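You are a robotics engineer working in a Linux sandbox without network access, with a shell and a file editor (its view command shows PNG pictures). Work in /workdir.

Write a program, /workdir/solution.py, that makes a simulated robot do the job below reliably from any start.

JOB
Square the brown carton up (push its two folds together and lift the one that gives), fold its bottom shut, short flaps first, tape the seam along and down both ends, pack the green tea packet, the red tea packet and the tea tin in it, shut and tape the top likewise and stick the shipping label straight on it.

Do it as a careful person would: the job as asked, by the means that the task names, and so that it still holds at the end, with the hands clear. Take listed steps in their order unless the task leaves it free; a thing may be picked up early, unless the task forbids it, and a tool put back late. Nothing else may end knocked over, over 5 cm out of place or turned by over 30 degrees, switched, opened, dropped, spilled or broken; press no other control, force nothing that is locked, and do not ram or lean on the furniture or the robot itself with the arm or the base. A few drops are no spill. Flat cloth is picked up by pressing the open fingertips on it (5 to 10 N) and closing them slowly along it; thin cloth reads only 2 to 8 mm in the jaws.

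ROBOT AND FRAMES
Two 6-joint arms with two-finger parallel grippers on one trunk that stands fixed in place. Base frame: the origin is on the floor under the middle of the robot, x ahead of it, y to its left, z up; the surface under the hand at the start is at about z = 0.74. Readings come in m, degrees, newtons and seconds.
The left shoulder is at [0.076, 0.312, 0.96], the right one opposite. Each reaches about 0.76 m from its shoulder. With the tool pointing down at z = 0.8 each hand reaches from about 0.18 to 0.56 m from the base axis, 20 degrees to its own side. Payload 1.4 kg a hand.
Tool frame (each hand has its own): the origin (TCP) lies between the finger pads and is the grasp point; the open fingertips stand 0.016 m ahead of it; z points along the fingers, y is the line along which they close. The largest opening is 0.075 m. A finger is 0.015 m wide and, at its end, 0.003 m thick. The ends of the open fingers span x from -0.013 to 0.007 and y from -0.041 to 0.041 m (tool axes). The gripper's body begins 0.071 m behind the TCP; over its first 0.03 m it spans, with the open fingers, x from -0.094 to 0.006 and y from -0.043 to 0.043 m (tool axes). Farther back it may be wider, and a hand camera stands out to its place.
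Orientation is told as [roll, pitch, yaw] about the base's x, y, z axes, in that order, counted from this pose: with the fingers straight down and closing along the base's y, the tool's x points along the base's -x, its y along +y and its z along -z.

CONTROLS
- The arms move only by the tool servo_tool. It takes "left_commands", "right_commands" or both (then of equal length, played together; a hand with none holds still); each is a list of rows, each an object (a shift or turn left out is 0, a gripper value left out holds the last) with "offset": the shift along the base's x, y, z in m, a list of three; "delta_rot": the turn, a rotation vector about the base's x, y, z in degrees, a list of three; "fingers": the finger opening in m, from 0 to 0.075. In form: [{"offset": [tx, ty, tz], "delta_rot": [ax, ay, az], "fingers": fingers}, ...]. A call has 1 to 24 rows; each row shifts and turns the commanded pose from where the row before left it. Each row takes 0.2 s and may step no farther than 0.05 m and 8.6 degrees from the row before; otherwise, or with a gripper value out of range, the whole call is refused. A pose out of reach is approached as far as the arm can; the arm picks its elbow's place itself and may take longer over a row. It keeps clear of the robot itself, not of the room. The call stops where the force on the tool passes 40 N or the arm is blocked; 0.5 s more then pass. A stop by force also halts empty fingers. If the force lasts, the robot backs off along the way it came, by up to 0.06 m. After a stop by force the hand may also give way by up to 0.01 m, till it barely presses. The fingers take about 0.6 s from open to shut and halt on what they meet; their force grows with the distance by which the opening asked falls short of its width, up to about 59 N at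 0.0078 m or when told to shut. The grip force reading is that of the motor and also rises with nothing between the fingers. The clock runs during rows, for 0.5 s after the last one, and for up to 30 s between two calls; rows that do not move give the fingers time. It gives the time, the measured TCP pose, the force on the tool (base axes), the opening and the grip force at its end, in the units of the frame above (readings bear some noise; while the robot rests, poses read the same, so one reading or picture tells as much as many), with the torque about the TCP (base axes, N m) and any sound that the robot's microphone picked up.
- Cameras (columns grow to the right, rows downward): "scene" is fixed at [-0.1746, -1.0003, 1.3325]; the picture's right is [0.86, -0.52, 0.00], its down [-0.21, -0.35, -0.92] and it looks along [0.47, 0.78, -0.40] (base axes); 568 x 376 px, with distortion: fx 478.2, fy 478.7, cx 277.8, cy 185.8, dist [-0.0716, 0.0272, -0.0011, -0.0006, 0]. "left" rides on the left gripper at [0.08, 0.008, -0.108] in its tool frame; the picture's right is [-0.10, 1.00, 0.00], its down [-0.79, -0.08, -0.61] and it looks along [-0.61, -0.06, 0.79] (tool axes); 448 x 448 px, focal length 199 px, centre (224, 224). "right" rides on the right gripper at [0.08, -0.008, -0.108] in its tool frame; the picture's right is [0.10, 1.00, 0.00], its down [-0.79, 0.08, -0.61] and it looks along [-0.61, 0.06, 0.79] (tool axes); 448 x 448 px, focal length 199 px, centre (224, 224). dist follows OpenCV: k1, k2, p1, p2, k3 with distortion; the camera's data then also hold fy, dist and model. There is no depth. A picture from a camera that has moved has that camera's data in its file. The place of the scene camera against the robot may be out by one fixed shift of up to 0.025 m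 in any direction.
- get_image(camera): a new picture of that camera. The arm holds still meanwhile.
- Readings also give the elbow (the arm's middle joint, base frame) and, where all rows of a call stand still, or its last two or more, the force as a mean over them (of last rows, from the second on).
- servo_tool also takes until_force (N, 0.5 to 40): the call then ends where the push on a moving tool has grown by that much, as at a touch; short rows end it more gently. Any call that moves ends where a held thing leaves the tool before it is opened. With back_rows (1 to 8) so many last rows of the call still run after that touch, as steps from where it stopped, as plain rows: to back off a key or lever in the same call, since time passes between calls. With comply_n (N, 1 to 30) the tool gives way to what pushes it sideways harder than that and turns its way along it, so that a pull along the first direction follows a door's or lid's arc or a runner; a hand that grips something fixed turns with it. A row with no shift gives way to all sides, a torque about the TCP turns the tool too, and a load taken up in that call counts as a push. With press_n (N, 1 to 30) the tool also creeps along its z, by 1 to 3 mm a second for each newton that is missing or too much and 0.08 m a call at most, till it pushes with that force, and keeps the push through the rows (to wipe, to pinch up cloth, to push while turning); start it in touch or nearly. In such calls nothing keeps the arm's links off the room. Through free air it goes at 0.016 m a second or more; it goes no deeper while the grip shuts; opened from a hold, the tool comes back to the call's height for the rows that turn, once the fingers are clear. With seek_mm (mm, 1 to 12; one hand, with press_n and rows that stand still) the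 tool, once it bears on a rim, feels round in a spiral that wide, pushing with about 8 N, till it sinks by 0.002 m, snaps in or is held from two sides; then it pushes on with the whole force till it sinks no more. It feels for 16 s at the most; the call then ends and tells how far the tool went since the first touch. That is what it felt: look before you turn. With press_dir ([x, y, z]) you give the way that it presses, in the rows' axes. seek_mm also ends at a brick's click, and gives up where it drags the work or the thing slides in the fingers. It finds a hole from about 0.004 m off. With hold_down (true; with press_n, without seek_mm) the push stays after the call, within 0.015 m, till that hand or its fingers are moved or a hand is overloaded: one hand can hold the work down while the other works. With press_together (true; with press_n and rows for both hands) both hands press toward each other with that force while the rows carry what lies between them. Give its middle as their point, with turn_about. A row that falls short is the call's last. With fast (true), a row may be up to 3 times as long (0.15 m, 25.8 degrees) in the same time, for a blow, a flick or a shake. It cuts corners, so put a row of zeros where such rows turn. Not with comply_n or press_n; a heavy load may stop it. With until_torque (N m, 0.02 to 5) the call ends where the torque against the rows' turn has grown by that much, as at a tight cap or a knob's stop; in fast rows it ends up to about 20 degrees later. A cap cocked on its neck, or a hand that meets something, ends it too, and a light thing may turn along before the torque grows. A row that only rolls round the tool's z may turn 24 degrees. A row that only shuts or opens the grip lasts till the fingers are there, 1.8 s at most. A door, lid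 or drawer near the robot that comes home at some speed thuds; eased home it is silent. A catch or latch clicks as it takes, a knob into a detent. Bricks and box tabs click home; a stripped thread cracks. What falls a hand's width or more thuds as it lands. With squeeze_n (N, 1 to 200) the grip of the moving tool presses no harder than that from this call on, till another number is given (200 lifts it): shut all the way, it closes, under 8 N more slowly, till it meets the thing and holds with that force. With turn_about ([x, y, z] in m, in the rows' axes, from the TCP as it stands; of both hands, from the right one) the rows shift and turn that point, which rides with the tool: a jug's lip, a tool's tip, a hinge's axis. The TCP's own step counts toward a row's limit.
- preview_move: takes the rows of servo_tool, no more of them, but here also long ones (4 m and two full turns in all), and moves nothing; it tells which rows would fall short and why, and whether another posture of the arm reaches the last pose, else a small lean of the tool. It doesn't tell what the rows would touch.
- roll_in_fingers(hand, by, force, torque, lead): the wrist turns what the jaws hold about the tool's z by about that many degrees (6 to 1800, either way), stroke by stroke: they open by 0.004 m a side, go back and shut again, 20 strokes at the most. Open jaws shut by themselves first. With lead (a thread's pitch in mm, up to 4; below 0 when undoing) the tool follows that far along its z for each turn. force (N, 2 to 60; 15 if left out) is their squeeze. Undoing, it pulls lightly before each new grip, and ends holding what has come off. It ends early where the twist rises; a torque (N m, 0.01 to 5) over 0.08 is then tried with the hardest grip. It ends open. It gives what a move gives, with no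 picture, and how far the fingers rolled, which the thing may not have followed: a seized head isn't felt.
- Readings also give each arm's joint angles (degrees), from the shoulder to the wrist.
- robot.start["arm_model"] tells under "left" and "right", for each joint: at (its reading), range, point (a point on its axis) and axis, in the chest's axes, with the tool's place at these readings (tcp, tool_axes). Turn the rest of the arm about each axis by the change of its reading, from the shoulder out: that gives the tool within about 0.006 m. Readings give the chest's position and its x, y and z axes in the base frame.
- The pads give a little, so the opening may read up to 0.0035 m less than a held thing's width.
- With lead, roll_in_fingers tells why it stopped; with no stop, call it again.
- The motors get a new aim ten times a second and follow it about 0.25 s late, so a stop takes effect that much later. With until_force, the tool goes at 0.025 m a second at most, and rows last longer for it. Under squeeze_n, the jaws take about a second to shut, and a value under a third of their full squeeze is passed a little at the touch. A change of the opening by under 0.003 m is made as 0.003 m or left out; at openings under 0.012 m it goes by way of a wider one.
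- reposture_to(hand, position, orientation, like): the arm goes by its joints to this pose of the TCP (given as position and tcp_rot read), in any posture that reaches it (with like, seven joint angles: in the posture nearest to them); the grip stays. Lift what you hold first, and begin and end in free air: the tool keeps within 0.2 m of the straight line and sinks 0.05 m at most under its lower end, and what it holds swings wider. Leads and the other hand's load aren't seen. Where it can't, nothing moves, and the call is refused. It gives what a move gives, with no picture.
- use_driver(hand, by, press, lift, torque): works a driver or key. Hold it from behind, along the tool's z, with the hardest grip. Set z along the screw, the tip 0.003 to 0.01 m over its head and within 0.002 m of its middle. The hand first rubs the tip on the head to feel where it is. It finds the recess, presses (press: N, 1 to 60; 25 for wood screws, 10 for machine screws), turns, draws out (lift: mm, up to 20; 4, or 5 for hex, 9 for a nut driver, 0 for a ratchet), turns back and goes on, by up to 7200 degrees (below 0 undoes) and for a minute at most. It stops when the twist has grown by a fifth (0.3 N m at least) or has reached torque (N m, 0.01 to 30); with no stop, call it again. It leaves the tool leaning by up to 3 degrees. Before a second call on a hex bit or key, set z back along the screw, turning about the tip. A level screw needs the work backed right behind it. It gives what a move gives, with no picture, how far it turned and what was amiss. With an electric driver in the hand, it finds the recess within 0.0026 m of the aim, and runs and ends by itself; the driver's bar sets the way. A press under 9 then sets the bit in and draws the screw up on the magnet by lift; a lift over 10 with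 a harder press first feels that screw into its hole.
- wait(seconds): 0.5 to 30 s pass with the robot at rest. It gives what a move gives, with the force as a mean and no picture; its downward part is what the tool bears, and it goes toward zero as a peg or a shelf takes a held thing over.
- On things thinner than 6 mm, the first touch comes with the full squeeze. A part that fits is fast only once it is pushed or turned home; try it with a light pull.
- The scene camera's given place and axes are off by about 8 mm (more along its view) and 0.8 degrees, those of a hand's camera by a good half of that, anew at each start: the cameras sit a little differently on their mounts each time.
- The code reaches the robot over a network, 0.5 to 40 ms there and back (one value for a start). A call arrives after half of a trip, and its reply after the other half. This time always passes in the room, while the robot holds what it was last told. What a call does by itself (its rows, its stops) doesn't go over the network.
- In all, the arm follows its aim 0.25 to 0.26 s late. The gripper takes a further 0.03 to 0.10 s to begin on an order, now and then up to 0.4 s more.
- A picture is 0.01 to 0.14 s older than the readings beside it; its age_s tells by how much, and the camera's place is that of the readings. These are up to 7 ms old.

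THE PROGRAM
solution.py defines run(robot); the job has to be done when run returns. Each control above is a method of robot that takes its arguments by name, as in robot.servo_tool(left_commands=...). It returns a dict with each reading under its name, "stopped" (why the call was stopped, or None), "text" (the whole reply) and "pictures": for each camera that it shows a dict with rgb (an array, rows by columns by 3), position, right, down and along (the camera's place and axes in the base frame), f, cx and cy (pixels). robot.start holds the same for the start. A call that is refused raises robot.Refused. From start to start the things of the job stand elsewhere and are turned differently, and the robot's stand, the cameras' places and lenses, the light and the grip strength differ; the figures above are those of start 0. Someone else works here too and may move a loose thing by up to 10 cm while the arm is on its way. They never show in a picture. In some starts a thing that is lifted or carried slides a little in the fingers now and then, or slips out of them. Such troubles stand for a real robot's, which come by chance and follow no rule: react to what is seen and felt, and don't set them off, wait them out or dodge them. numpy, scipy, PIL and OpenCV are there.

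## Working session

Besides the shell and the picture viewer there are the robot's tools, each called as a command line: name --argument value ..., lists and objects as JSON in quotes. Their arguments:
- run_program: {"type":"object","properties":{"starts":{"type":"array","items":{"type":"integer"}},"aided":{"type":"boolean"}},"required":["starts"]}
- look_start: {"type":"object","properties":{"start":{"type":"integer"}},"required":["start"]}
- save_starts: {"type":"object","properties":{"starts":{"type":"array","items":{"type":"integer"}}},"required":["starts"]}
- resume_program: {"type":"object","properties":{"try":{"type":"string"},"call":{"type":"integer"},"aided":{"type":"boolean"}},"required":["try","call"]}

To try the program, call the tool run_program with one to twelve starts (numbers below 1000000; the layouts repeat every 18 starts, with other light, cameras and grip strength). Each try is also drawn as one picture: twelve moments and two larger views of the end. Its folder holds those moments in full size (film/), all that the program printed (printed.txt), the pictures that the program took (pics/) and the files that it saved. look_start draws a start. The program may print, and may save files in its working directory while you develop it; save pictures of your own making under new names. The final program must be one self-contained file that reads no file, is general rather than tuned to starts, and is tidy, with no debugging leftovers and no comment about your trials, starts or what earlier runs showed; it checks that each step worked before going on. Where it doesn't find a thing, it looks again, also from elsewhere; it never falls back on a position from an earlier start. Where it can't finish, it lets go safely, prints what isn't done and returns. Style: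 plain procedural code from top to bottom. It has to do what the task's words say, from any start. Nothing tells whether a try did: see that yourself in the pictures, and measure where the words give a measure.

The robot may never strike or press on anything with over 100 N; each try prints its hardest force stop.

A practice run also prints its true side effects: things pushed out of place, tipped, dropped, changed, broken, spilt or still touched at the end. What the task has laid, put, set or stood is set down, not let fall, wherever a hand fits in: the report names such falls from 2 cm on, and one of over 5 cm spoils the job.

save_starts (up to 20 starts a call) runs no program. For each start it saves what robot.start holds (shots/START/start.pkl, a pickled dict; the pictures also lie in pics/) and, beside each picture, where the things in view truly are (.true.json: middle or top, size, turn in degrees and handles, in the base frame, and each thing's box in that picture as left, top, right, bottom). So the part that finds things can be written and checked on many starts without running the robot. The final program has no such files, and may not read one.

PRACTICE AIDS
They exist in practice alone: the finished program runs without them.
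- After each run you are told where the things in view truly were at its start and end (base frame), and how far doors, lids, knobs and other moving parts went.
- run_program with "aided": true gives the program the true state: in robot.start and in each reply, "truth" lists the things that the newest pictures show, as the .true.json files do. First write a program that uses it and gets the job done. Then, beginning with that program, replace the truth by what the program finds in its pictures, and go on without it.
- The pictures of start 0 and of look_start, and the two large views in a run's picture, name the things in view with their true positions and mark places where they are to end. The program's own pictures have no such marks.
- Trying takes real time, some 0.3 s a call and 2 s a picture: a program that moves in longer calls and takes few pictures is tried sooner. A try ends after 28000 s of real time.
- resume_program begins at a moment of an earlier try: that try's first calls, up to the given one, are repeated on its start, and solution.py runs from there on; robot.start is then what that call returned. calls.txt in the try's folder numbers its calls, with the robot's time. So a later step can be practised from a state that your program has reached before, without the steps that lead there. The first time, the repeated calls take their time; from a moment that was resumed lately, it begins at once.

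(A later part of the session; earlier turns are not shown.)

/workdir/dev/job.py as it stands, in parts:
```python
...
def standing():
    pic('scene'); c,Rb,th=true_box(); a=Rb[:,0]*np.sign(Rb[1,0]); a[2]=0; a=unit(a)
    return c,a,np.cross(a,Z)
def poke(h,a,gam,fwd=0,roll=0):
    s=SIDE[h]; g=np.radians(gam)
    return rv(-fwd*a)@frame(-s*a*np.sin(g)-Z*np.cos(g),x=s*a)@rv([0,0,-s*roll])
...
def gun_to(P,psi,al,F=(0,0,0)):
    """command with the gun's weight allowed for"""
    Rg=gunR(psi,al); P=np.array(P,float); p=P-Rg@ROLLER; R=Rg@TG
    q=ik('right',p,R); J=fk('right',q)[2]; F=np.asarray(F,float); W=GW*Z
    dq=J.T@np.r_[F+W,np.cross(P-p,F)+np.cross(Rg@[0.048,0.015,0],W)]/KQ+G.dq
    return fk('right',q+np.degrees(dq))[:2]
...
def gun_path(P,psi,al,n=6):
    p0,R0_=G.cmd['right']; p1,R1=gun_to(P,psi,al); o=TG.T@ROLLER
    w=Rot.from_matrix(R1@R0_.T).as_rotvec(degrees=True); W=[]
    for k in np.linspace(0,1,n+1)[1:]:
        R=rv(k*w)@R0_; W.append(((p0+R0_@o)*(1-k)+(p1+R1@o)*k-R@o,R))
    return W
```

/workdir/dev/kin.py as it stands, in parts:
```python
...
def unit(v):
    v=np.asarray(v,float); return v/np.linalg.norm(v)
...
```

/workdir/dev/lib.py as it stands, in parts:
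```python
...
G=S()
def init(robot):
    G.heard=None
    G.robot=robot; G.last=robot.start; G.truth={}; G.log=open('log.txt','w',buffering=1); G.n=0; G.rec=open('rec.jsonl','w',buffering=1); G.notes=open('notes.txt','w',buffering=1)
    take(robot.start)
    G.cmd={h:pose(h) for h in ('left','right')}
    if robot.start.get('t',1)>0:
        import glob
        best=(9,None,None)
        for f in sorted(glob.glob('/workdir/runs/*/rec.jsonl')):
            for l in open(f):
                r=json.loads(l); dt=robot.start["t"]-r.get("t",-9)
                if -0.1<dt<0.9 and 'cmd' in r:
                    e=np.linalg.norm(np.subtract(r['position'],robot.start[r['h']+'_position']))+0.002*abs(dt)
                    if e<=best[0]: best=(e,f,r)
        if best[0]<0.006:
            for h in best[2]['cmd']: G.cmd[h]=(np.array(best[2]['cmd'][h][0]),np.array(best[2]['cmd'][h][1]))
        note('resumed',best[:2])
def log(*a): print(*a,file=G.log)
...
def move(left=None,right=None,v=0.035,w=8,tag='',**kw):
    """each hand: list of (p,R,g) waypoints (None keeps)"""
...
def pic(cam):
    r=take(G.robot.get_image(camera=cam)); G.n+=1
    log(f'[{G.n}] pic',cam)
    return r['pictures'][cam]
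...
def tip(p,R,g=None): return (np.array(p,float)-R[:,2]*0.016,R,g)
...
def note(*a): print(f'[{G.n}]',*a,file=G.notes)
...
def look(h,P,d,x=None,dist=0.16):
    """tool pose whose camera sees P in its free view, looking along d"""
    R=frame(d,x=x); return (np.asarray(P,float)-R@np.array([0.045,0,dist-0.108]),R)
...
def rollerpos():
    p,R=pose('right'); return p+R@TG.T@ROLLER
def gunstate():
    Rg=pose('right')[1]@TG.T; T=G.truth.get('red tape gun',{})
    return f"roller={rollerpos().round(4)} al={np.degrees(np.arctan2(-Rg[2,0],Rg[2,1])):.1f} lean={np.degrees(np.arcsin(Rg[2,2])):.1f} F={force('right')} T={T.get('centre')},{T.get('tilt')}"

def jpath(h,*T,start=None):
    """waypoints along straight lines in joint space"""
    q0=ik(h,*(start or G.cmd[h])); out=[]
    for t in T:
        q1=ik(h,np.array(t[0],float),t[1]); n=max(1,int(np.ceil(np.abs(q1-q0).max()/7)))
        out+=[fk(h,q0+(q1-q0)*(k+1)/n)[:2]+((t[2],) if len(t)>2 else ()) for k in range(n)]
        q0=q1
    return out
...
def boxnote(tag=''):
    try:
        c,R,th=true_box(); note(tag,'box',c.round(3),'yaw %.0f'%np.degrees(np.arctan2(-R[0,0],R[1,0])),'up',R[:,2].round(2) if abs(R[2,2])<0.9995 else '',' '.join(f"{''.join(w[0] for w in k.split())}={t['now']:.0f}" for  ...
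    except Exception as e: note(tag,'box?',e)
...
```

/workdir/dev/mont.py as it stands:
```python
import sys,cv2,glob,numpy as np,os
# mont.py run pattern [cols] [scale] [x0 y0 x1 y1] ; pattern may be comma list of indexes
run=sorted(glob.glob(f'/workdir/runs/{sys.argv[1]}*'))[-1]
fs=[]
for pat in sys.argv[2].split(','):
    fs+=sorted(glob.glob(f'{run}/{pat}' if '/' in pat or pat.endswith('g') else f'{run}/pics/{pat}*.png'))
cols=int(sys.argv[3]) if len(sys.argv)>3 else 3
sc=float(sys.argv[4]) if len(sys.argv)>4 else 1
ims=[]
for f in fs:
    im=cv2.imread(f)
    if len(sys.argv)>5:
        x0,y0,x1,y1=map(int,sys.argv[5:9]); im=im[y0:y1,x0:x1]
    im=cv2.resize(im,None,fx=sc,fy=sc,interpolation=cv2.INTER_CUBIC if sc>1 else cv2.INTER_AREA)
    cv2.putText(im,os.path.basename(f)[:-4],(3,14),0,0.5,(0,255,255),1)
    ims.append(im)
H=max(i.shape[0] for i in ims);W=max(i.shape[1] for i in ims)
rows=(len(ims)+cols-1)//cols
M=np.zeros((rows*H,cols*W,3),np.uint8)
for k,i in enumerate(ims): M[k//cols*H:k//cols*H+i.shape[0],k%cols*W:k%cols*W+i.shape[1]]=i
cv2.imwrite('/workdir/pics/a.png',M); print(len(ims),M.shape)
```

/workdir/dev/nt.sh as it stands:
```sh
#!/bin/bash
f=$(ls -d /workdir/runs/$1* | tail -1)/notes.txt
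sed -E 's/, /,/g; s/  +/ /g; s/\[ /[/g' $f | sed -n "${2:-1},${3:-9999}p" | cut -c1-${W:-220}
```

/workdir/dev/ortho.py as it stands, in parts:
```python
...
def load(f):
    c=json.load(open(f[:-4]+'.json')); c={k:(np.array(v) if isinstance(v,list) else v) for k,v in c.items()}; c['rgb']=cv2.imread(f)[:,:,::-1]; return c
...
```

resume_program --try "033_start0" --call 149 --aided true

```text
start 0: the program ran to its end; ended at 323 s after 17 calls; force stops 0; side effects: order gun is still touched; picture: runs/035_start0/film.png
truly, at the start (base frame, m): brown carton middle [0.43, -0.141, 0.742], turned -91.0 degrees; tea packet middle [0.379, 0.246, 0.768], turned -91.0 degrees; brown carton inside top [0.385, -0.141, 0.818], turned -91.0 degrees; tea packet middle [0.376, 0.084, 0.768], turned -91.0 degrees; tea tin middle [0.378, 0.165, 0.768], turned -91.0 degrees; shipping label middle [0.548, 0.162, 0.823], turned -91.0 degrees; brown carton left bottom flap middle [0.345, -0.11, 0.748], turned to 0.0 degrees (shut 90.0, open 0.0); brown carton front bottom flap middle [0.341, -0.14, 0.742], turned to 0.0 degrees (shut 90.0, open 0.0); brown carton left wall middle [0.43, -0.111, 0.748], turned to 2.0 degrees (shut 90.0, open 0.0); brown carton back bottom flap middle [0.339, -0.29, 0.751], turned to 0.0 degrees (shut 90.0, open 0.0); brown carton left top flap middle [0.515, -0.112, 0.748], turned to 0.0 degrees (shut 90.0, open 0.0); brown carton back wall middle [0.427, -0.291, 0.751], turned to 178.0 degrees (shut 90.0, open 0.0); brown carton right bottom flap middle [0.342, -0.32, 0.744], turned to -0.0 degrees (shut 90.0, open 0.0); brown carton front top flap middle [0.519, -0.143, 0.742], turned to 0.0 degrees (shut 90.0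, open 0.0); brown carton right wall middle [0.427, -0.321, 0.744], turned to 2.0 degrees (shut 90.0, open 0.0); brown carton back top flap middle [0.516, -0.292, 0.751], turned to 0.0 degrees (shut 90.0, open 0.0)
truly, at the end (base frame, m): brown carton middle [0.352, -0.197, 0.866], turned -67.0 degrees; tea packet middle [0.379, 0.246, 0.768], turned -91.0 degrees; brown carton inside top [0.422, -0.167, 0.911], turned -67.0 degrees; tea packet middle [0.377, 0.084, 0.768], turned -91.0 degrees; tea tin middle [0.378, 0.165, 0.768], turned -91.0 degrees; shipping label middle [0.548, 0.162, 0.823], turned -91.0 degrees; red tape gun middle [0.337, 0.03, 1.004], turned -54.0 degrees; brown carton front bottom flap middle [0.387, -0.182, 0.917], turned to 90.3 degrees (shut 90.0, open 0.0); brown carton back bottom flap middle [0.459, -0.156, 0.917], turned to 90.1 degrees (shut 90.0, open 0.0); tea towel middle [0.479, 0.396, 0.768], its own corners [[0.487, 0.495, 0.749], [0.587, 0.453, 0.745], [0.543, 0.396, 0.775], [0.363, 0.404, 0.745]], 17% lying open; brown carton right bottom flap middle [0.451, -0.232, 0.913], turned to 90.0 degrees (shut 90.0, open 0.0); parts board middle [0.478, 0.163, 0.744], turned -91.0 degrees; washing tub middle [0.496, 0.415, 0.77], turned -90.0 degrees; brown carton front top flap middle [0.353, -0.197, 0.778], turned to 1.3 degrees (shut 90.0, open 0.0); label feeder middle [0.574, 0.162, 0.785], turned -91.0 degrees; brown carton right wall middle [0.466, -0.267, 0.866], turned to 88.2 degrees (shut 90.0, open 0.0)
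truly, parts that move: brown carton left bottom flap turns from 90 (shut) to 0 (open) degrees: 0 at the start, 0 to 0 on the way, 0 at the end; brown carton front bottom flap turns from 90 (shut) to 0 (open) degrees: 0 at the start, 0 to 90.3 on the way, 90.3 at the end; brown carton left wall turns from 90 (shut) to 0 (open) degrees: 2 at the start, 2 to 2 on the way, 2 at the end; brown carton back bottom flap turns from 90 (shut) to 0 (open) degrees: 0 at the start, 0 to 90.2 on the way, 90.1 at the end; brown carton left top flap turns from 90 (shut) to 0 (open) degrees: 0 at the start, 0 to 0 on the way, 0 at the end; brown carton back wall turns from 90 (shut) to 0 (open) degrees: 178 at the start, 178 to 178 on the way, 178 at the end; brown carton right bottom flap turns from 90 (shut) to 0 (open) degrees: -0 at the start, -0 to 90 on the way, 90 at the end; brown carton front top flap turns from 90 (shut) to 0 (open) degrees: 0 at the start, 0 to 1.3 on the way, 1.3 at the end
```

```bash
cd /workdir; dev/nt.sh 035
```

```text
[0] resumed (np.float64(0.060106603399614954),'/workdir/runs/032_start0/rec.jsonl')
[2] HEARD rip ['heard']
[2] 0.11 s 0.113 f -0.017 z 0.064 al=29.8 lean=-2.4 F=[-0.7 -5. 6. ] T=[0.333,0.017,1.048],93
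[2] box [0.42 -0.156 0.869] yaw 23 up bbf=90 fbf=90 ftf=1 rbf=90 th 88.2
[3] 0.122 s 0.127 f -0.018 z 0.063 al=24.0 lean=-2.2 F=[0.7 -4.1 4.8] T=[0.323,0.042,1.037],92
[3] box [0.417 -0.146 0.877] yaw 23 up [0.04 -0.1 -0.99] bbf=90 fbf=90 ftf=1 rbf=90 th 88.2
[4] 0.126 s 0.124 f -0.023 z 0.063 al=19.3 lean=-1.2 F=[1.1 -4.1 4.5] T=[0.32,0.048,1.027],91
[4] box [0.418 -0.15 0.874] yaw 23 up [0.03 -0.07 -1. ] bbf=90 fbf=90 ftf=1 rbf=90 th 88.2
[5] 0.122 s 0.159 f -0.005 z 0.006 al=30.5 lean=-4.0 F=[-1.4 0.6 -1.4] T=[0.321,0.065,0.989],95
[5] box [0.423 -0.169 0.866] yaw 23 up bbf=90 fbf=90 ftf=1 rbf=90 th 88.2
[6] HEARD snap ['heard']
[6] 0.12 s 0.161 f -0.002 z -0.014 al=32.1 lean=-4.4 F=[-1.2 -1.4 -2.1] T=[0.323,0.064,0.972],95
[6] box [0.423 -0.169 0.866] yaw 23 up bbf=90 fbf=90 ftf=1 rbf=90 th 88.2
[7] 0.118 s 0.161 f -0.002 z -0.027 al=32.3 lean=-4.6 F=[-1. 0.3 -1.5] T=[0.323,0.062,0.959],96
[7] box [0.423 -0.169 0.866] yaw 23 up bbf=90 fbf=90 ftf=1 rbf=90 th 88.2
[8] 0.116 s 0.159 f -0.003 z -0.038 al=32.4 lean=-4.5 F=[-0.1 0.5 -3. ] T=[0.324,0.061,0.949],96
[8] box [0.423 -0.169 0.866] yaw 23 up bbf=90 fbf=90 ftf=1 rbf=90 th 88.2
[11] 30 s 0.155 f -0.001 z -0.025 al=39.4 lean=-4.8 F=[0.6 4.9 -4.8] T=[0.332,0.042,0.97],96
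[11] box [0.423 -0.169 0.866] yaw 23 up bbf=90 fbf=90 ftf=1 rbf=90 th 88.2
[12] 40 s 0.154 f 0.002 z -0.018 al=48.8 lean=-5.0 F=[0.1 5.5 -4.3] T=[0.341,0.021,0.986],96
[12] box [0.423 -0.169 0.866] yaw 23 up bbf=90 fbf=90 ftf=1 rbf=90 th 88.2
[13] 50 s 0.157 f 0.006 z -0.013 al=58.5 lean=-5.1 F=[1.4 3.5 -4.3] T=[0.351,0.0,0.998],96
[13] box [0.423 -0.169 0.866] yaw 23 up bbf=90 fbf=90 ftf=1 rbf=90 th 88.2
[14] 60 s 0.157 f 0.007 z -0.007 al=68.4 lean=-5.1 F=[2.3 3.9 -3.1] T=[0.36,-0.025,1.005],96
[14] box [0.423 -0.169 0.866] yaw 23 up bbf=90 fbf=90 ftf=1 rbf=90 th 88.2
[16] away s 0.208 f 0.004 z -0.008 al=64.6 lean=-4.4 F=[-1.1 -3.8 -5.1] T=[0.337,0.03,1.004],95
[16] box [0.423 -0.169 0.866] yaw 23 up bbf=90 fbf=90 ftf=1 rbf=90 th 88.2
```

```bash
cd /workdir; sed -i 's/if -0.1<dt<0.9 and/if -0.9<dt<0.9 and/' dev/lib.py; sed -i "s/        note('resumed',best\[:2\])/        note('resumed',best[:2]); assert best[0]<0.006/" dev/lib.py; grep -n "resumed" dev/lib.py; rm runs/034_start0/rec.jsonl runs/035_start0/rec.jsonl
```

```text
22:        note('resumed',best[:2]); assert best[0]<0.006
```

resume_program --try "033_start0" --call 149 --aided true

```text
start 0: the program ran to its end; ended at 323 s after 17 calls; force stops 0; side effects: order gun is still touched; picture: runs/036_start0/film.png
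truly, at the start (base frame, m): brown carton middle [0.43, -0.141, 0.742], turned -91.0 degrees; tea packet middle [0.379, 0.246, 0.768], turned -91.0 degrees; brown carton inside top [0.385, -0.141, 0.818], turned -91.0 degrees; tea packet middle [0.376, 0.084, 0.768], turned -91.0 degrees; tea tin middle [0.378, 0.165, 0.768], turned -91.0 degrees; shipping label middle [0.548, 0.162, 0.823], turned -91.0 degrees; brown carton left bottom flap middle [0.345, -0.11, 0.748], turned to 0.0 degrees (shut 90.0, open 0.0); brown carton front bottom flap middle [0.341, -0.14, 0.742], turned to 0.0 degrees (shut 90.0, open 0.0); brown carton left wall middle [0.43, -0.111, 0.748], turned to 2.0 degrees (shut 90.0, open 0.0); brown carton back bottom flap middle [0.339, -0.29, 0.751], turned to 0.0 degrees (shut 90.0, open 0.0); brown carton left top flap middle [0.515, -0.112, 0.748], turned to 0.0 degrees (shut 90.0, open 0.0); brown carton back wall middle [0.427, -0.291, 0.751], turned to 178.0 degrees (shut 90.0, open 0.0); brown carton right bottom flap middle [0.342, -0.32, 0.744], turned to -0.0 degrees (shut 90.0, open 0.0); brown carton front top flap middle [0.519, -0.143, 0.742], turned to 0.0 degrees (shut 90.0, open 0.0); brown carton right wall middle [0.427, -0.321, 0.744], turned to 2.0 degrees (shut 90.0, open 0.0); brown carton back top flap middle [0.516, -0.292, 0.751], turned to 0.0 degrees (shut 90.0, open 0.0)
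truly, at the end (base frame, m): brown carton middle [0.357, -0.201, 0.866], turned -66.0 degrees; tea packet middle [0.379, 0.246, 0.768], turned -91.0 degrees; brown carton inside top [0.427, -0.17, 0.911], turned -66.0 degrees; tea packet middle [0.377, 0.084, 0.768], turned -91.0 degrees; tea tin middle [0.378, 0.165, 0.768], turned -91.0 degrees; shipping label middle [0.548, 0.162, 0.823], turned -91.0 degrees; red tape gun middle [0.339, 0.013, 1.014], turned -60.0 degrees; brown carton front bottom flap middle [0.392, -0.186, 0.917], turned to 90.3 degrees (shut 90.0, open 0.0); brown carton back bottom flap middle [0.464, -0.159, 0.917], turned to 90.1 degrees (shut 90.0, open 0.0); brown carton right bottom flap middle [0.457, -0.235, 0.913], turned to 90.0 degrees (shut 90.0, open 0.0); tea towel middle [0.479, 0.396, 0.768], its own corners [[0.487, 0.495, 0.749], [0.587, 0.453, 0.745], [0.543, 0.396, 0.775], [0.363, 0.404, 0.745]], 17% lying open; parts board middle [0.478, 0.163, 0.744], turned -91.0 degrees; washing tub middle [0.496, 0.415, 0.77], turned -90.0 degrees; brown carton front top flap middle [0.357, -0.201, 0.778], turned to 0.9 degrees (shut 90.0, open 0.0); label feeder middle [0.574, 0.162, 0.785], turned -91.0 degrees; brown carton right wall middle [0.471, -0.27, 0.866], turned to 88.2 degrees (shut 90.0, open 0.0)
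truly, parts that move: brown carton left bottom flap turns from 90 (shut) to 0 (open) degrees: 0 at the start, 0 to 0 on the way, 0 at the end; brown carton front bottom flap turns from 90 (shut) to 0 (open) degrees: 0 at the start, 0 to 90.3 on the way, 90.3 at the end; brown carton left wall turns from 90 (shut) to 0 (open) degrees: 2 at the start, 2 to 2 on the way, 2 at the end; brown carton back bottom flap turns from 90 (shut) to 0 (open) degrees: 0 at the start, 0 to 90.2 on the way, 90.1 at the end; brown carton left top flap turns from 90 (shut) to 0 (open) degrees: 0 at the start, 0 to 0 on the way, 0 at the end; brown carton back wall turns from 90 (shut) to 0 (open) degrees: 178 at the start, 178 to 178 on the way, 178 at the end; brown carton right bottom flap turns from 90 (shut) to 0 (open) degrees: -0 at the start, -0 to 90 on the way, 90 at the end; brown carton front top flap turns from 90 (shut) to 0 (open) degrees: 0 at the start, 0 to 0.9 on the way, 0.9 at the end
```

```bash
cd /workdir; dev/nt.sh 036
```

```text
[0] resumed (np.float64(0.002508679276123062),'/workdir/runs/033_start0/rec.jsonl')
[2] HEARD rip ['heard']
[2] 0.11 s 0.108 f -0.020 z 0.065 al=28.7 lean=-1.8 F=[-0.5 -3.4 1.7] T=[0.332,0.016,1.047],92
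[2] box [0.422 -0.159 0.866] yaw 23 up bbf=90 fbf=90 ftf=1 rbf=90 th 88.2
[3] 0.122 s 0.131 f -0.015 z 0.052 al=25.8 lean=-2.5 F=[0.9 -4.2 -4.8] T=[0.325,0.045,1.028],93
[3] box [0.422 -0.16 0.866] yaw 23 up bbf=90 fbf=90 ftf=1 rbf=90 th 88.2
[4] 0.126 s 0.144 f -0.011 z 0.036 al=25.8 lean=-2.8 F=[-0.1 -0.2 -3.5] T=[0.322,0.058,1.011],94
[4] box [0.422 -0.16 0.866] yaw 23 up bbf=90 fbf=90 ftf=1 rbf=90 th 88.2
[5] 0.122 s 0.137 f -0.011 z 0.022 al=25.4 lean=-3.1 F=[-1.6 0.2 -1.2] T=[0.322,0.054,0.997],94
[5] box [0.422 -0.16 0.866] yaw 23 up bbf=90 fbf=90 ftf=1 rbf=90 th 88.2
[6] 0.12 s 0.133 f -0.012 z 0.009 al=25.0 lean=-2.8 F=[-1.2 -1.4 -2. ] T=[0.323,0.05,0.983],94
[6] box [0.422 -0.16 0.866] yaw 23 up bbf=90 fbf=90 ftf=1 rbf=90 th 88.2
[7] 0.118 s 0.132 f -0.012 z -0.006 al=25.2 lean=-3.0 F=[-1.2 0.3 -1.6] T=[0.323,0.049,0.969],94
[7] box [0.422 -0.16 0.866] yaw 23 up bbf=90 fbf=90 ftf=1 rbf=90 th 88.2
[8] 0.116 s 0.131 f -0.014 z -0.015 al=25.3 lean=-3.0 F=[-0.6 -0.4 -1.4] T=[0.323,0.047,0.96],94
[8] box [0.422 -0.16 0.866] yaw 23 up bbf=90 fbf=90 ftf=1 rbf=90 th 88.2
[11] 30 s 0.124 f -0.013 z -0.004 al=32.3 lean=-3.3 F=[0.4 4.1 -5.4] T=[0.331,0.027,0.981],94
[11] box [0.423 -0.161 0.866] yaw 23 up bbf=90 fbf=90 ftf=1 rbf=90 th 88.2
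[12] 40 s 0.122 f -0.009 z -0.000 al=41.7 lean=-3.5 F=[0.9 5.9 -4.5] T=[0.341,0.005,0.998],94
[12] box [0.423 -0.163 0.866] yaw 23 up bbf=90 fbf=90 ftf=1 rbf=90 th 88.2
[13] 50 s 0.122 f -0.006 z 0.002 al=51.5 lean=-3.6 F=[0.3 3.9 -3.7] T=[0.351,-0.017,1.009],94
[13] box [0.425 -0.166 0.866] yaw 23 up bbf=90 fbf=90 ftf=1 rbf=90 th 88.2
[14] 60 s 0.123 f -0.003 z 0.003 al=61.6 lean=-3.7 F=[0.7 2.4 -4.3] T=[0.361,-0.04,1.015],94
[14] box [0.428 -0.172 0.866] yaw 24 up bbf=90 fbf=90 ftf=1 rbf=90 th 88.2
[16] away s 0.172 f -0.006 z 0.004 al=57.4 lean=-2.8 F=[-0.7 -4.8 -6.1] T=[0.339,0.013,1.014],94
[16] box [0.428 -0.172 0.866] yaw 24 up bbf=90 fbf=90 ftf=1 rbf=90 th 88.2
```

```bash
cd /workdir; ls runs/036*/pics runs/036*/film; python3 dev/mont.py 036 'pics/*scene.png' 3 3 190 80 400 280
```

```text
runs/036_start0/film:
00_306s.png
01_306s.png
02_306s.png
03_306s.png
04_306s.png
05_314s.png
06_314s.png
07_321s.png
08_321s.png
09_323s.png
10_323s.png
11_323s.png

runs/036_start0/pics:
187_scene.json
187_scene.png
188_scene.json
188_scene.png
196_scene.json
196_scene.png
197_right.json
197_right.png
202_scene.json
202_scene.png
204_scene.json
204_scene.png
5 (1200, 1890, 3)
```

View /workdir/pics/a.png

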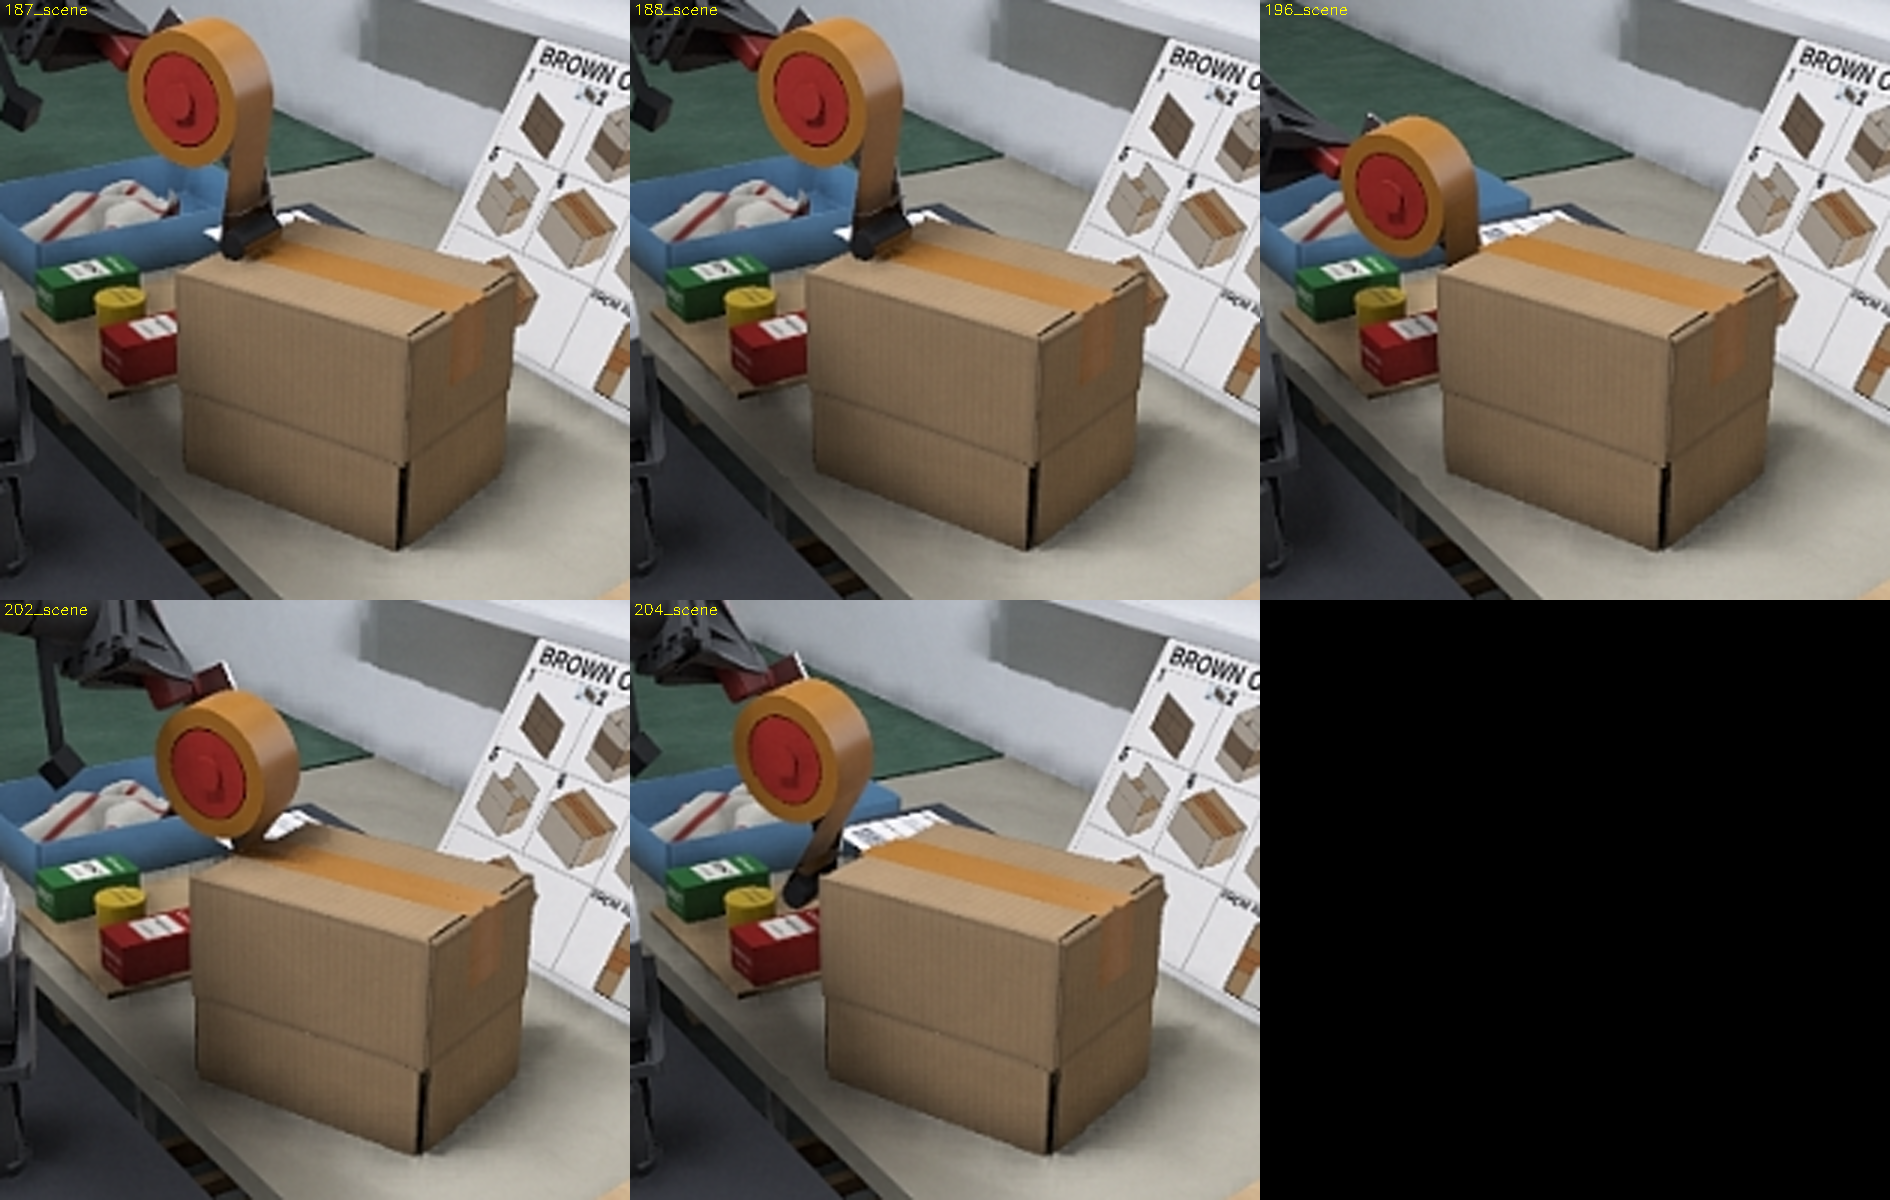

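View /workdir/runs/036_start0/film.png

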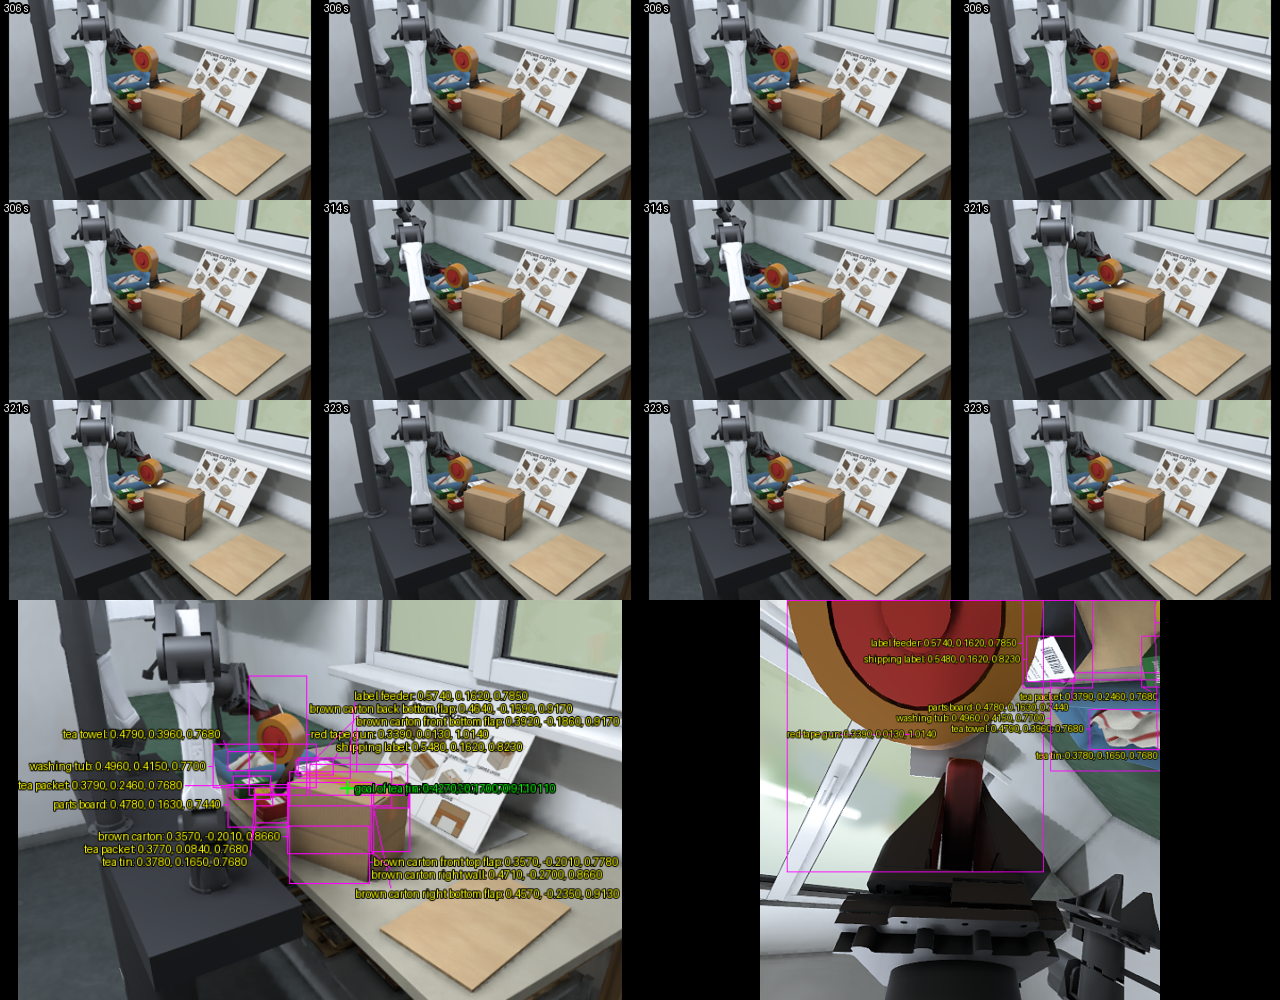

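```bash
cd /workdir; cat > solution.py <<'E'
import sys; sys.path.insert(0,'/workdir/dev')
from job import *
def run(robot):
    init(robot)
    c,a,f=standing(); psi=np.degrees(np.arctan2(a[1],a[0]))
    G.dq=np.radians([0.3,-0.2,0.6,-2.9,-1.8,0.7])
    c0=c; c=c-0.017*f
    def st(tag):
        d=rollerpos()-c0; note(tag,'s %.3f f %.3f z %.3f'%(d@a,d@f,d[2]),gunstate().split('] ',1)[1]); boxnote()
    E=np.zeros(3); ea=0
    for s,z,al,F in ((0.108,0.064,26,3),(0.117,0.06,20,0),(0.118,0.045,18,0),(0.117,0.035,18,0),(0.116,0.025,18,0),(0.114,0.015,18,0),(0.112,0.005,18,0),(0.11,-0.005,18,0)):
        P=c+s*a+z*Z
        move(right=gun_to(P+E,psi,al,-F*Z),v=0.006); st(s)
        if z<0.05: E+=0.6*(P-rollerpos())
    pic('scene')
    move(left=jpath('left',look('left',c0+0.108*a+0.02*Z,unit(-a+0.6*f-0.3*Z),x=-Z+0.0*f,dist=0.3))) if 0 else None
    for al in (28,36,44,52,60):
        move(right=gun_to(P+E,psi,al),v=0.008,w=4); st(al)
    for s in (0.14,0.17,0.2,0.23):
        move(right=gun_to(c+s*a+0.02*Z,psi,55),v=0.008,w=4); st('away')
    move(right=gun_path(c+0.1*a+0.13*Z,psi,55),v=0.02)
    move(right=gun_path(c-0.1*a+0.13*Z,psi,75),v=0.02)
    R=poke('left',a,45); move(left=jpath('left',tip(c0+0.17*a+0.07*Z,R))); pic('left'); pic('scene')
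E
python3 dev/dry.py 033 149 0.422 -0.16 0.866 112
```

```text
call 4 right margin 7 [0.301 0.09  1.028] [ 79.9506  29.0653  98.8442 -10.4928   9.3334 -45.0553]
call 5 right margin 7 [0.305 0.094 1.011] [ 79.5056  31.4631  99.4874 -14.5071   9.7695 -46.0274]
call 6 right margin 8 [0.307 0.095 0.998] [ 79.2828  32.9872 100.3811 -17.3881   9.9883 -46.4939]
ok 24 calls 33 s
```

resume_program --try "033_start0" --call 149 --aided true

```text
start 0: the program ran to its end; ended at 339 s after 24 calls; force stops 0; side effects: order gun is still touched; picture: runs/037_start0/film.png
truly, at the start (base frame, m): brown carton middle [0.43, -0.141, 0.742], turned -91.0 degrees; tea packet middle [0.379, 0.246, 0.768], turned -91.0 degrees; brown carton inside top [0.385, -0.141, 0.818], turned -91.0 degrees; tea packet middle [0.376, 0.084, 0.768], turned -91.0 degrees; tea tin middle [0.378, 0.165, 0.768], turned -91.0 degrees; shipping label middle [0.548, 0.162, 0.823], turned -91.0 degrees; brown carton left bottom flap middle [0.345, -0.11, 0.748], turned to 0.0 degrees (shut 90.0, open 0.0); brown carton front bottom flap middle [0.341, -0.14, 0.742], turned to 0.0 degrees (shut 90.0, open 0.0); brown carton left wall middle [0.43, -0.111, 0.748], turned to 2.0 degrees (shut 90.0, open 0.0); brown carton back bottom flap middle [0.339, -0.29, 0.751], turned to 0.0 degrees (shut 90.0, open 0.0); brown carton left top flap middle [0.515, -0.112, 0.748], turned to 0.0 degrees (shut 90.0, open 0.0); brown carton back wall middle [0.427, -0.291, 0.751], turned to 178.0 degrees (shut 90.0, open 0.0); brown carton right bottom flap middle [0.342, -0.32, 0.744], turned to -0.0 degrees (shut 90.0, open 0.0); brown carton front top flap middle [0.519, -0.143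, 0.742], turned to 0.0 degrees (shut 90.0, open 0.0); brown carton right wall middle [0.427, -0.321, 0.744], turned to 2.0 degrees (shut 90.0, open 0.0); brown carton back top flap middle [0.516, -0.292, 0.751], turned to 0.0 degrees (shut 90.0, open 0.0)
truly, at the end (base frame, m): brown carton middle [0.361, -0.213, 0.866], turned -65.0 degrees; tea packet middle [0.379, 0.246, 0.768], turned -91.0 degrees; brown carton inside top [0.431, -0.181, 0.911], turned -65.0 degrees; tea packet middle [0.377, 0.084, 0.768], turned -91.0 degrees; tea tin middle [0.378, 0.165, 0.768], turned -91.0 degrees; shipping label middle [0.548, 0.162, 0.823], turned -91.0 degrees; red tape gun middle [0.458, -0.28, 1.149], turned -51.0 degrees; brown carton left wall middle [0.387, -0.086, 0.866], turned to 88.2 degrees (shut 90.0, open 0.0); brown carton left bottom flap middle [0.402, -0.121, 0.913], turned to 90.0 degrees (shut 90.0, open 0.0); brown carton left top flap middle [0.387, -0.086, 0.782], turned to -0.0 degrees (shut 90.0, open 0.0); brown carton front bottom flap middle [0.396, -0.197, 0.917], turned to 90.3 degrees (shut 90.0, open 0.0); brown carton back bottom flap middle [0.468, -0.168, 0.917], turned to 90.1 degrees (shut 90.0, open 0.0); brown carton back wall middle [0.502, -0.152, 0.866], turned to 91.8 degrees (shut 90.0, open 0.0); brown carton right bottom flap middle [0.461, -0.244, 0.913], turned to 90.0 degrees (shut 90.0, open 0.0); parts board middle [0.478, 0.163, 0.744], turned -91.0 degrees; brown carton back top flap middle [0.502, -0.152, 0.778], turned to 0.4 degrees (shut 90.0, open 0.0)
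truly, parts that move: brown carton left bottom flap turns from 90 (shut) to 0 (open) degrees: 0 at the start, 0 to 90 on the way, 90 at the end; brown carton front bottom flap turns from 90 (shut) to 0 (open) degrees: 0 at the start, 0 to 90.3 on the way, 90.3 at the end; brown carton left wall turns from 90 (shut) to 0 (open) degrees: 2 at the start, 2 to 88.2 on the way, 88.2 at the end; brown carton back bottom flap turns from 90 (shut) to 0 (open) degrees: 0 at the start, 0 to 90.2 on the way, 90.1 at the end; brown carton left top flap turns from 90 (shut) to 0 (open) degrees: 0 at the start, 0 to 0 on the way, -0 at the end; brown carton back wall turns from 90 (shut) to 0 (open) degrees: 178 at the start, 91.8 to 178 on the way, 91.8 at the end; brown carton right bottom flap turns from 90 (shut) to 0 (open) degrees: -0 at the start, -0 to 90 on the way, 90 at the end; brown carton front top flap turns from 90 (shut) to 0 (open) degrees: 0 at the start, 0 to 0.9 on the way, 0.9 at the end
```

```bash
cd /workdir; dev/nt.sh 037; ls runs/037*/pics; python3 dev/mont.py 037 'pics/*left.png' 1 1.5
```

```text
[0] resumed (np.float64(0.002508679276123062),'/workdir/runs/033_start0/rec.jsonl')
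[2] HEARD rip ['heard']
[2] 0.108 s 0.107 f -0.020 z 0.066 al=26.8 lean=-1.5 F=[-0.4 -4.7 -1. ] T=[0.332,0.02,1.044],92
[2] box [0.422 -0.159 0.866] yaw 23 up bbf=90 fbf=90 ftf=1 rbf=90 th 88.2
[3] 0.117 s 0.118 f -0.019 z 0.062 al=21.5 lean=-1.8 F=[0.8 -2.3 -3.6] T=[0.325,0.041,1.03],92
[3] box [0.422 -0.159 0.866] yaw 23 up bbf=90 fbf=90 ftf=1 rbf=90 th 88.2
[4] 0.118 s 0.125 f -0.017 z 0.042 al=20.9 lean=-1.9 F=[0. -0.4 -3.6] T=[0.324,0.048,1.009],93
[4] box [0.423 -0.161 0.866] yaw 23 up bbf=90 fbf=90 ftf=1 rbf=90 th 88.2
[5] 0.117 s 0.120 f -0.018 z 0.034 al=21.1 lean=-2.1 F=[-1.6 1. -1.6] T=[0.323,0.044,1.001],93
[5] box [0.424 -0.164 0.866] yaw 23 up bbf=90 fbf=90 ftf=1 rbf=90 th 88.2
[6] 0.116 s 0.117 f -0.018 z 0.025 al=21.2 lean=-2.3 F=[-1.5 -1.3 -2.1] T=[0.324,0.041,0.993],93
[6] box [0.424 -0.167 0.866] yaw 24 up bbf=90 fbf=90 ftf=1 rbf=90 th 88.2
[7] 0.114 s 0.114 f -0.018 z 0.016 al=21.1 lean=-2.4 F=[-1.3 0.2 -1.7] T=[0.326,0.039,0.983],93
[7] box [0.425 -0.169 0.866] yaw 24 up bbf=90 fbf=90 ftf=1 rbf=90 th 88.2
[8] 0.112 s 0.112 f -0.019 z 0.006 al=21.0 lean=-2.3 F=[-0.4 0.5 -3. ] T=[0.326,0.036,0.974],93
[8] box [0.426 -0.172 0.866] yaw 24 up bbf=90 fbf=90 ftf=1 rbf=90 th 88.2
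[9] 0.11 s 0.109 f -0.018 z -0.005 al=21.1 lean=-2.6 F=[-2.5 0.5 -1.4] T=[0.328,0.034,0.963],93
[9] box [0.427 -0.174 0.866] yaw 24 up bbf=90 fbf=90 ftf=1 rbf=90 th 88.2
[11] 28 s 0.108 f -0.011 z -0.001 al=29.9 lean=-3.1 F=[0.6 4. -5.3] T=[0.338,0.018,0.981],94
[11] box [0.428 -0.175 0.866] yaw 25 up bbf=90 fbf=90 ftf=1 rbf=90 th 88.2
[12] 36 s 0.110 f -0.008 z 0.001 al=37.7 lean=-3.3 F=[1.2 5.1 -4.6] T=[0.345,0.003,0.995],94
[12] box [0.428 -0.176 0.866] yaw 24 up bbf=90 fbf=90 ftf=1 rbf=90 th 88.2
[13] 44 s 0.110 f -0.005 z 0.002 al=45.5 lean=-3.4 F=[0.1 4.3 -3.5] T=[0.352,-0.014,1.004],94
[13] box [0.428 -0.176 0.866] yaw 25 up bbf=90 fbf=90 ftf=1 rbf=90 th 88.2
[14] 52 s 0.110 f -0.003 z 0.002 al=53.4 lean=-3.4 F=[0.7 1.2 -4.6] T=[0.36,-0.032,1.011],94
[14] box [0.429 -0.178 0.866] yaw 25 up bbf=90 fbf=90 ftf=1 rbf=90 th 88.2
[15] 60 s 0.110 f 0.000 z 0.005 al=61.5 lean=-3.6 F=[2.4 4.9 -2.8] T=[0.369,-0.051,1.017],94
[15] box [0.431 -0.183 0.866] yaw 25 up bbf=90 fbf=90 ftf=1 rbf=90 th 88.2
[16] away s 0.151 f -0.006 z 0.024 al=57.2 lean=-2.7 F=[-0.2 -4. -6.7] T=[0.347,-0.006,1.034],93
[16] box [0.431 -0.183 0.866] yaw 25 up bbf=90 fbf=90 ftf=1 rbf=90 th 88.2
[17] HEARD snap ['heard']
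[17] away s 0.181 f -0.006 z 0.024 al=57.3 lean=-2.7 F=[-0.6 -4.5 -5.6] T=[0.336,0.021,1.034],93
[17] box [0.431 -0.183 0.866] yaw 25 up bbf=90 fbf=90 ftf=1 rbf=90 th 88.2
[18] away s 0.211 f -0.007 z 0.025 al=57.2 lean=-2.8 F=[0.7 -3.5 -6.2] T=[0.324,0.049,1.035],93
[18] box [0.431 -0.183 0.866] yaw 25 up bbf=90 fbf=90 ftf=1 rbf=90 th 88.2
[19] away s 0.242 f -0.007 z 0.025 al=57.5 lean=-2.7 F=[0.7 -4.6 -6.8] T=[0.312,0.077,1.035],93
[19] box? 'back wall'
187_scene.json
187_scene.png
188_scene.json
188_scene.png
197_scene.json
197_scene.png
211_left.json
211_left.png
212_scene.json
212_scene.png
1 (672, 672, 3)
```

View /workdir/pics/a.png

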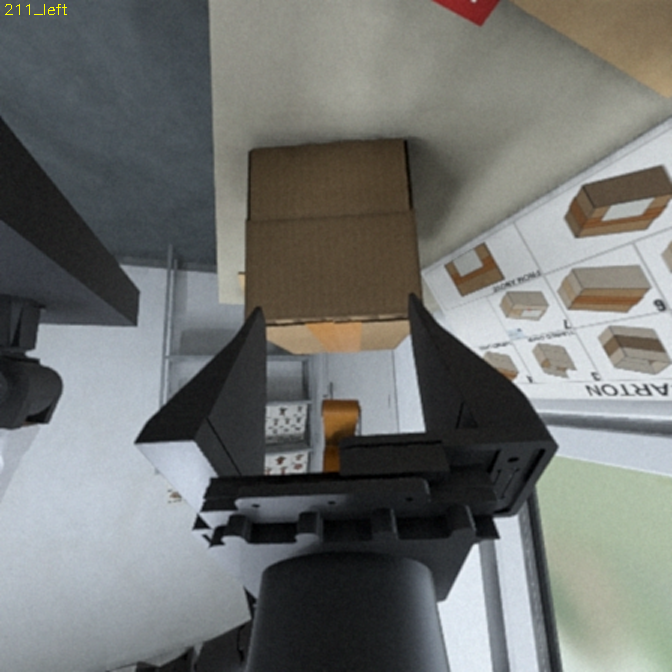

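```bash
cd /workdir; python3 - <<'E'
import json,glob
for k in range(18):
    T={}
    for f in glob.glob(f'shots/{k}/pics/*.true.json'):
        for t in json.load(open(f))['things']: T[t['name']]=t
    g=lambda n:(T[n]['centre'][:2],T[n].get('yaw')) if n in T else None
    print(k,'box',g('brown carton'),'tin',g('tea tin'),'label',g('shipping label'),'gun',g('red tape gun'),[ (n,T[n]['centre'][:2]) for n in T if not n.startswith(('brown','tea p','tea tin','shipping','red tape','parts b','label'))])
E
```

```text
0 box ([0.43, -0.141], -91.0) tin ([0.378, 0.165], -91.0) label ([0.548, 0.162], -91.0) gun None []
1 box ([0.429, -0.195], -76.0) tin ([0.346, 0.065], -90.0) label ([0.516, 0.065], -90.0) gun None [('tea towel', [0.429, 0.296]), ('washing tub', [0.446, 0.315])]
2 box ([0.4, -0.09], -75.0) tin ([0.346, 0.165], -90.0) label ([0.516, 0.165], -90.0) gun None []
3 box ([0.398, -0.2], -82.0) tin ([0.346, 0.065], -90.0) label ([0.516, 0.065], -90.0) gun None [('tea towel', [0.429, 0.296])]
4 box None tin ([0.472, -0.04], -87.0) label ([0.642, -0.032], -87.0) gun None [('tea towel', [0.579, 0.196])]
5 box None tin ([0.38, 0.151], -90.0) label ([0.55, 0.151], -90.0) gun None [('tea towel', [0.479, 0.396])]
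6 box ([0.396, -0.252], -99.0) tin ([0.334, 0.011], -89.0) label ([0.504, 0.015], -89.0) gun None [('tea towel', [0.429, 0.246]), ('washing tub', [0.446, 0.265])]
7 box ([0.418, -0.145], -108.0) tin ([0.29, 0.116], -90.0) label ([0.46, 0.116], -90.0) gun None []
8 box None tin ([0.396, 0.165], -90.0) label ([0.566, 0.165], -90.0) gun None [('tea towel', [0.479, 0.396])]
9 box None tin ([0.617, 0.036], 82.0) label ([0.449, 0.06], 82.0) gun None [('tea towel', [0.529, 0.296])]
10 box None tin ([0.328, 0.111], -93.0) label ([0.497, 0.101], -93.0) gun None [('tea towel', [0.429, 0.346])]
11 box None tin ([0.43, 0.111], -88.0) label ([0.6, 0.116], -88.0) gun None [('tea towel', [0.529, 0.346]), ('washing tub', [0.546, 0.365])]
12 box None tin ([0.325, 0.06], -86.0) label ([0.495, 0.07], -86.0) gun None []
13 box ([0.376, -0.195], -90.0) tin ([0.296, 0.065], -90.0) label ([0.466, 0.065], -90.0) gun None []
14 box None tin ([0.441, 0.101], -92.0) label ([0.611, 0.095], -92.0) gun None [('tea towel', [0.529, 0.346])]
15 box ([0.422, -0.164], -79.0) tin ([0.323, 0.117], -91.0) label ([0.493, 0.115], -91.0) gun None [('tea towel', [0.429, 0.346]), ('washing tub', [0.446, 0.365])]
16 box ([0.395, -0.126], -86.0) tin ([0.332, 0.164], -87.0) label ([0.502, 0.174], -87.0) gun None [('tea towel', [0.429, 0.396]), ('washing tub', [0.446, 0.415])]
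17 box ([0.445, -0.109], -101.0) tin ([0.33, 0.165], -95.0) label ([0.499, 0.149], -95.0) gun None [('tea towel', [0.429, 0.396]), ('washing tub', [0.446, 0.415])]
```

```bash
cd /workdir; python3 - <<'E'
import cv2,numpy as np
ims=[cv2.imread(f'shots/{k}/pics/000_scene.png') for k in range(18)]
print(set(i.shape for i in ims))
M=np.zeros((4*300,5*400,3),np.uint8)
for k,i in enumerate(ims):
    s=min(400/i.shape[1],300/i.shape[0]); j=cv2.resize(i,None,fx=s,fy=s,interpolation=cv2.INTER_AREA); cv2.putText(j,str(k),(5,20),0,0.7,(0,255,255),2)
    M[k//5*300:k//5*300+j.shape[0],k%5*400:k%5*400+j.shape[1]]=j
cv2.imwrite('pics/a.png',M)
E
```

```text
{(376, 568, 3)}
```

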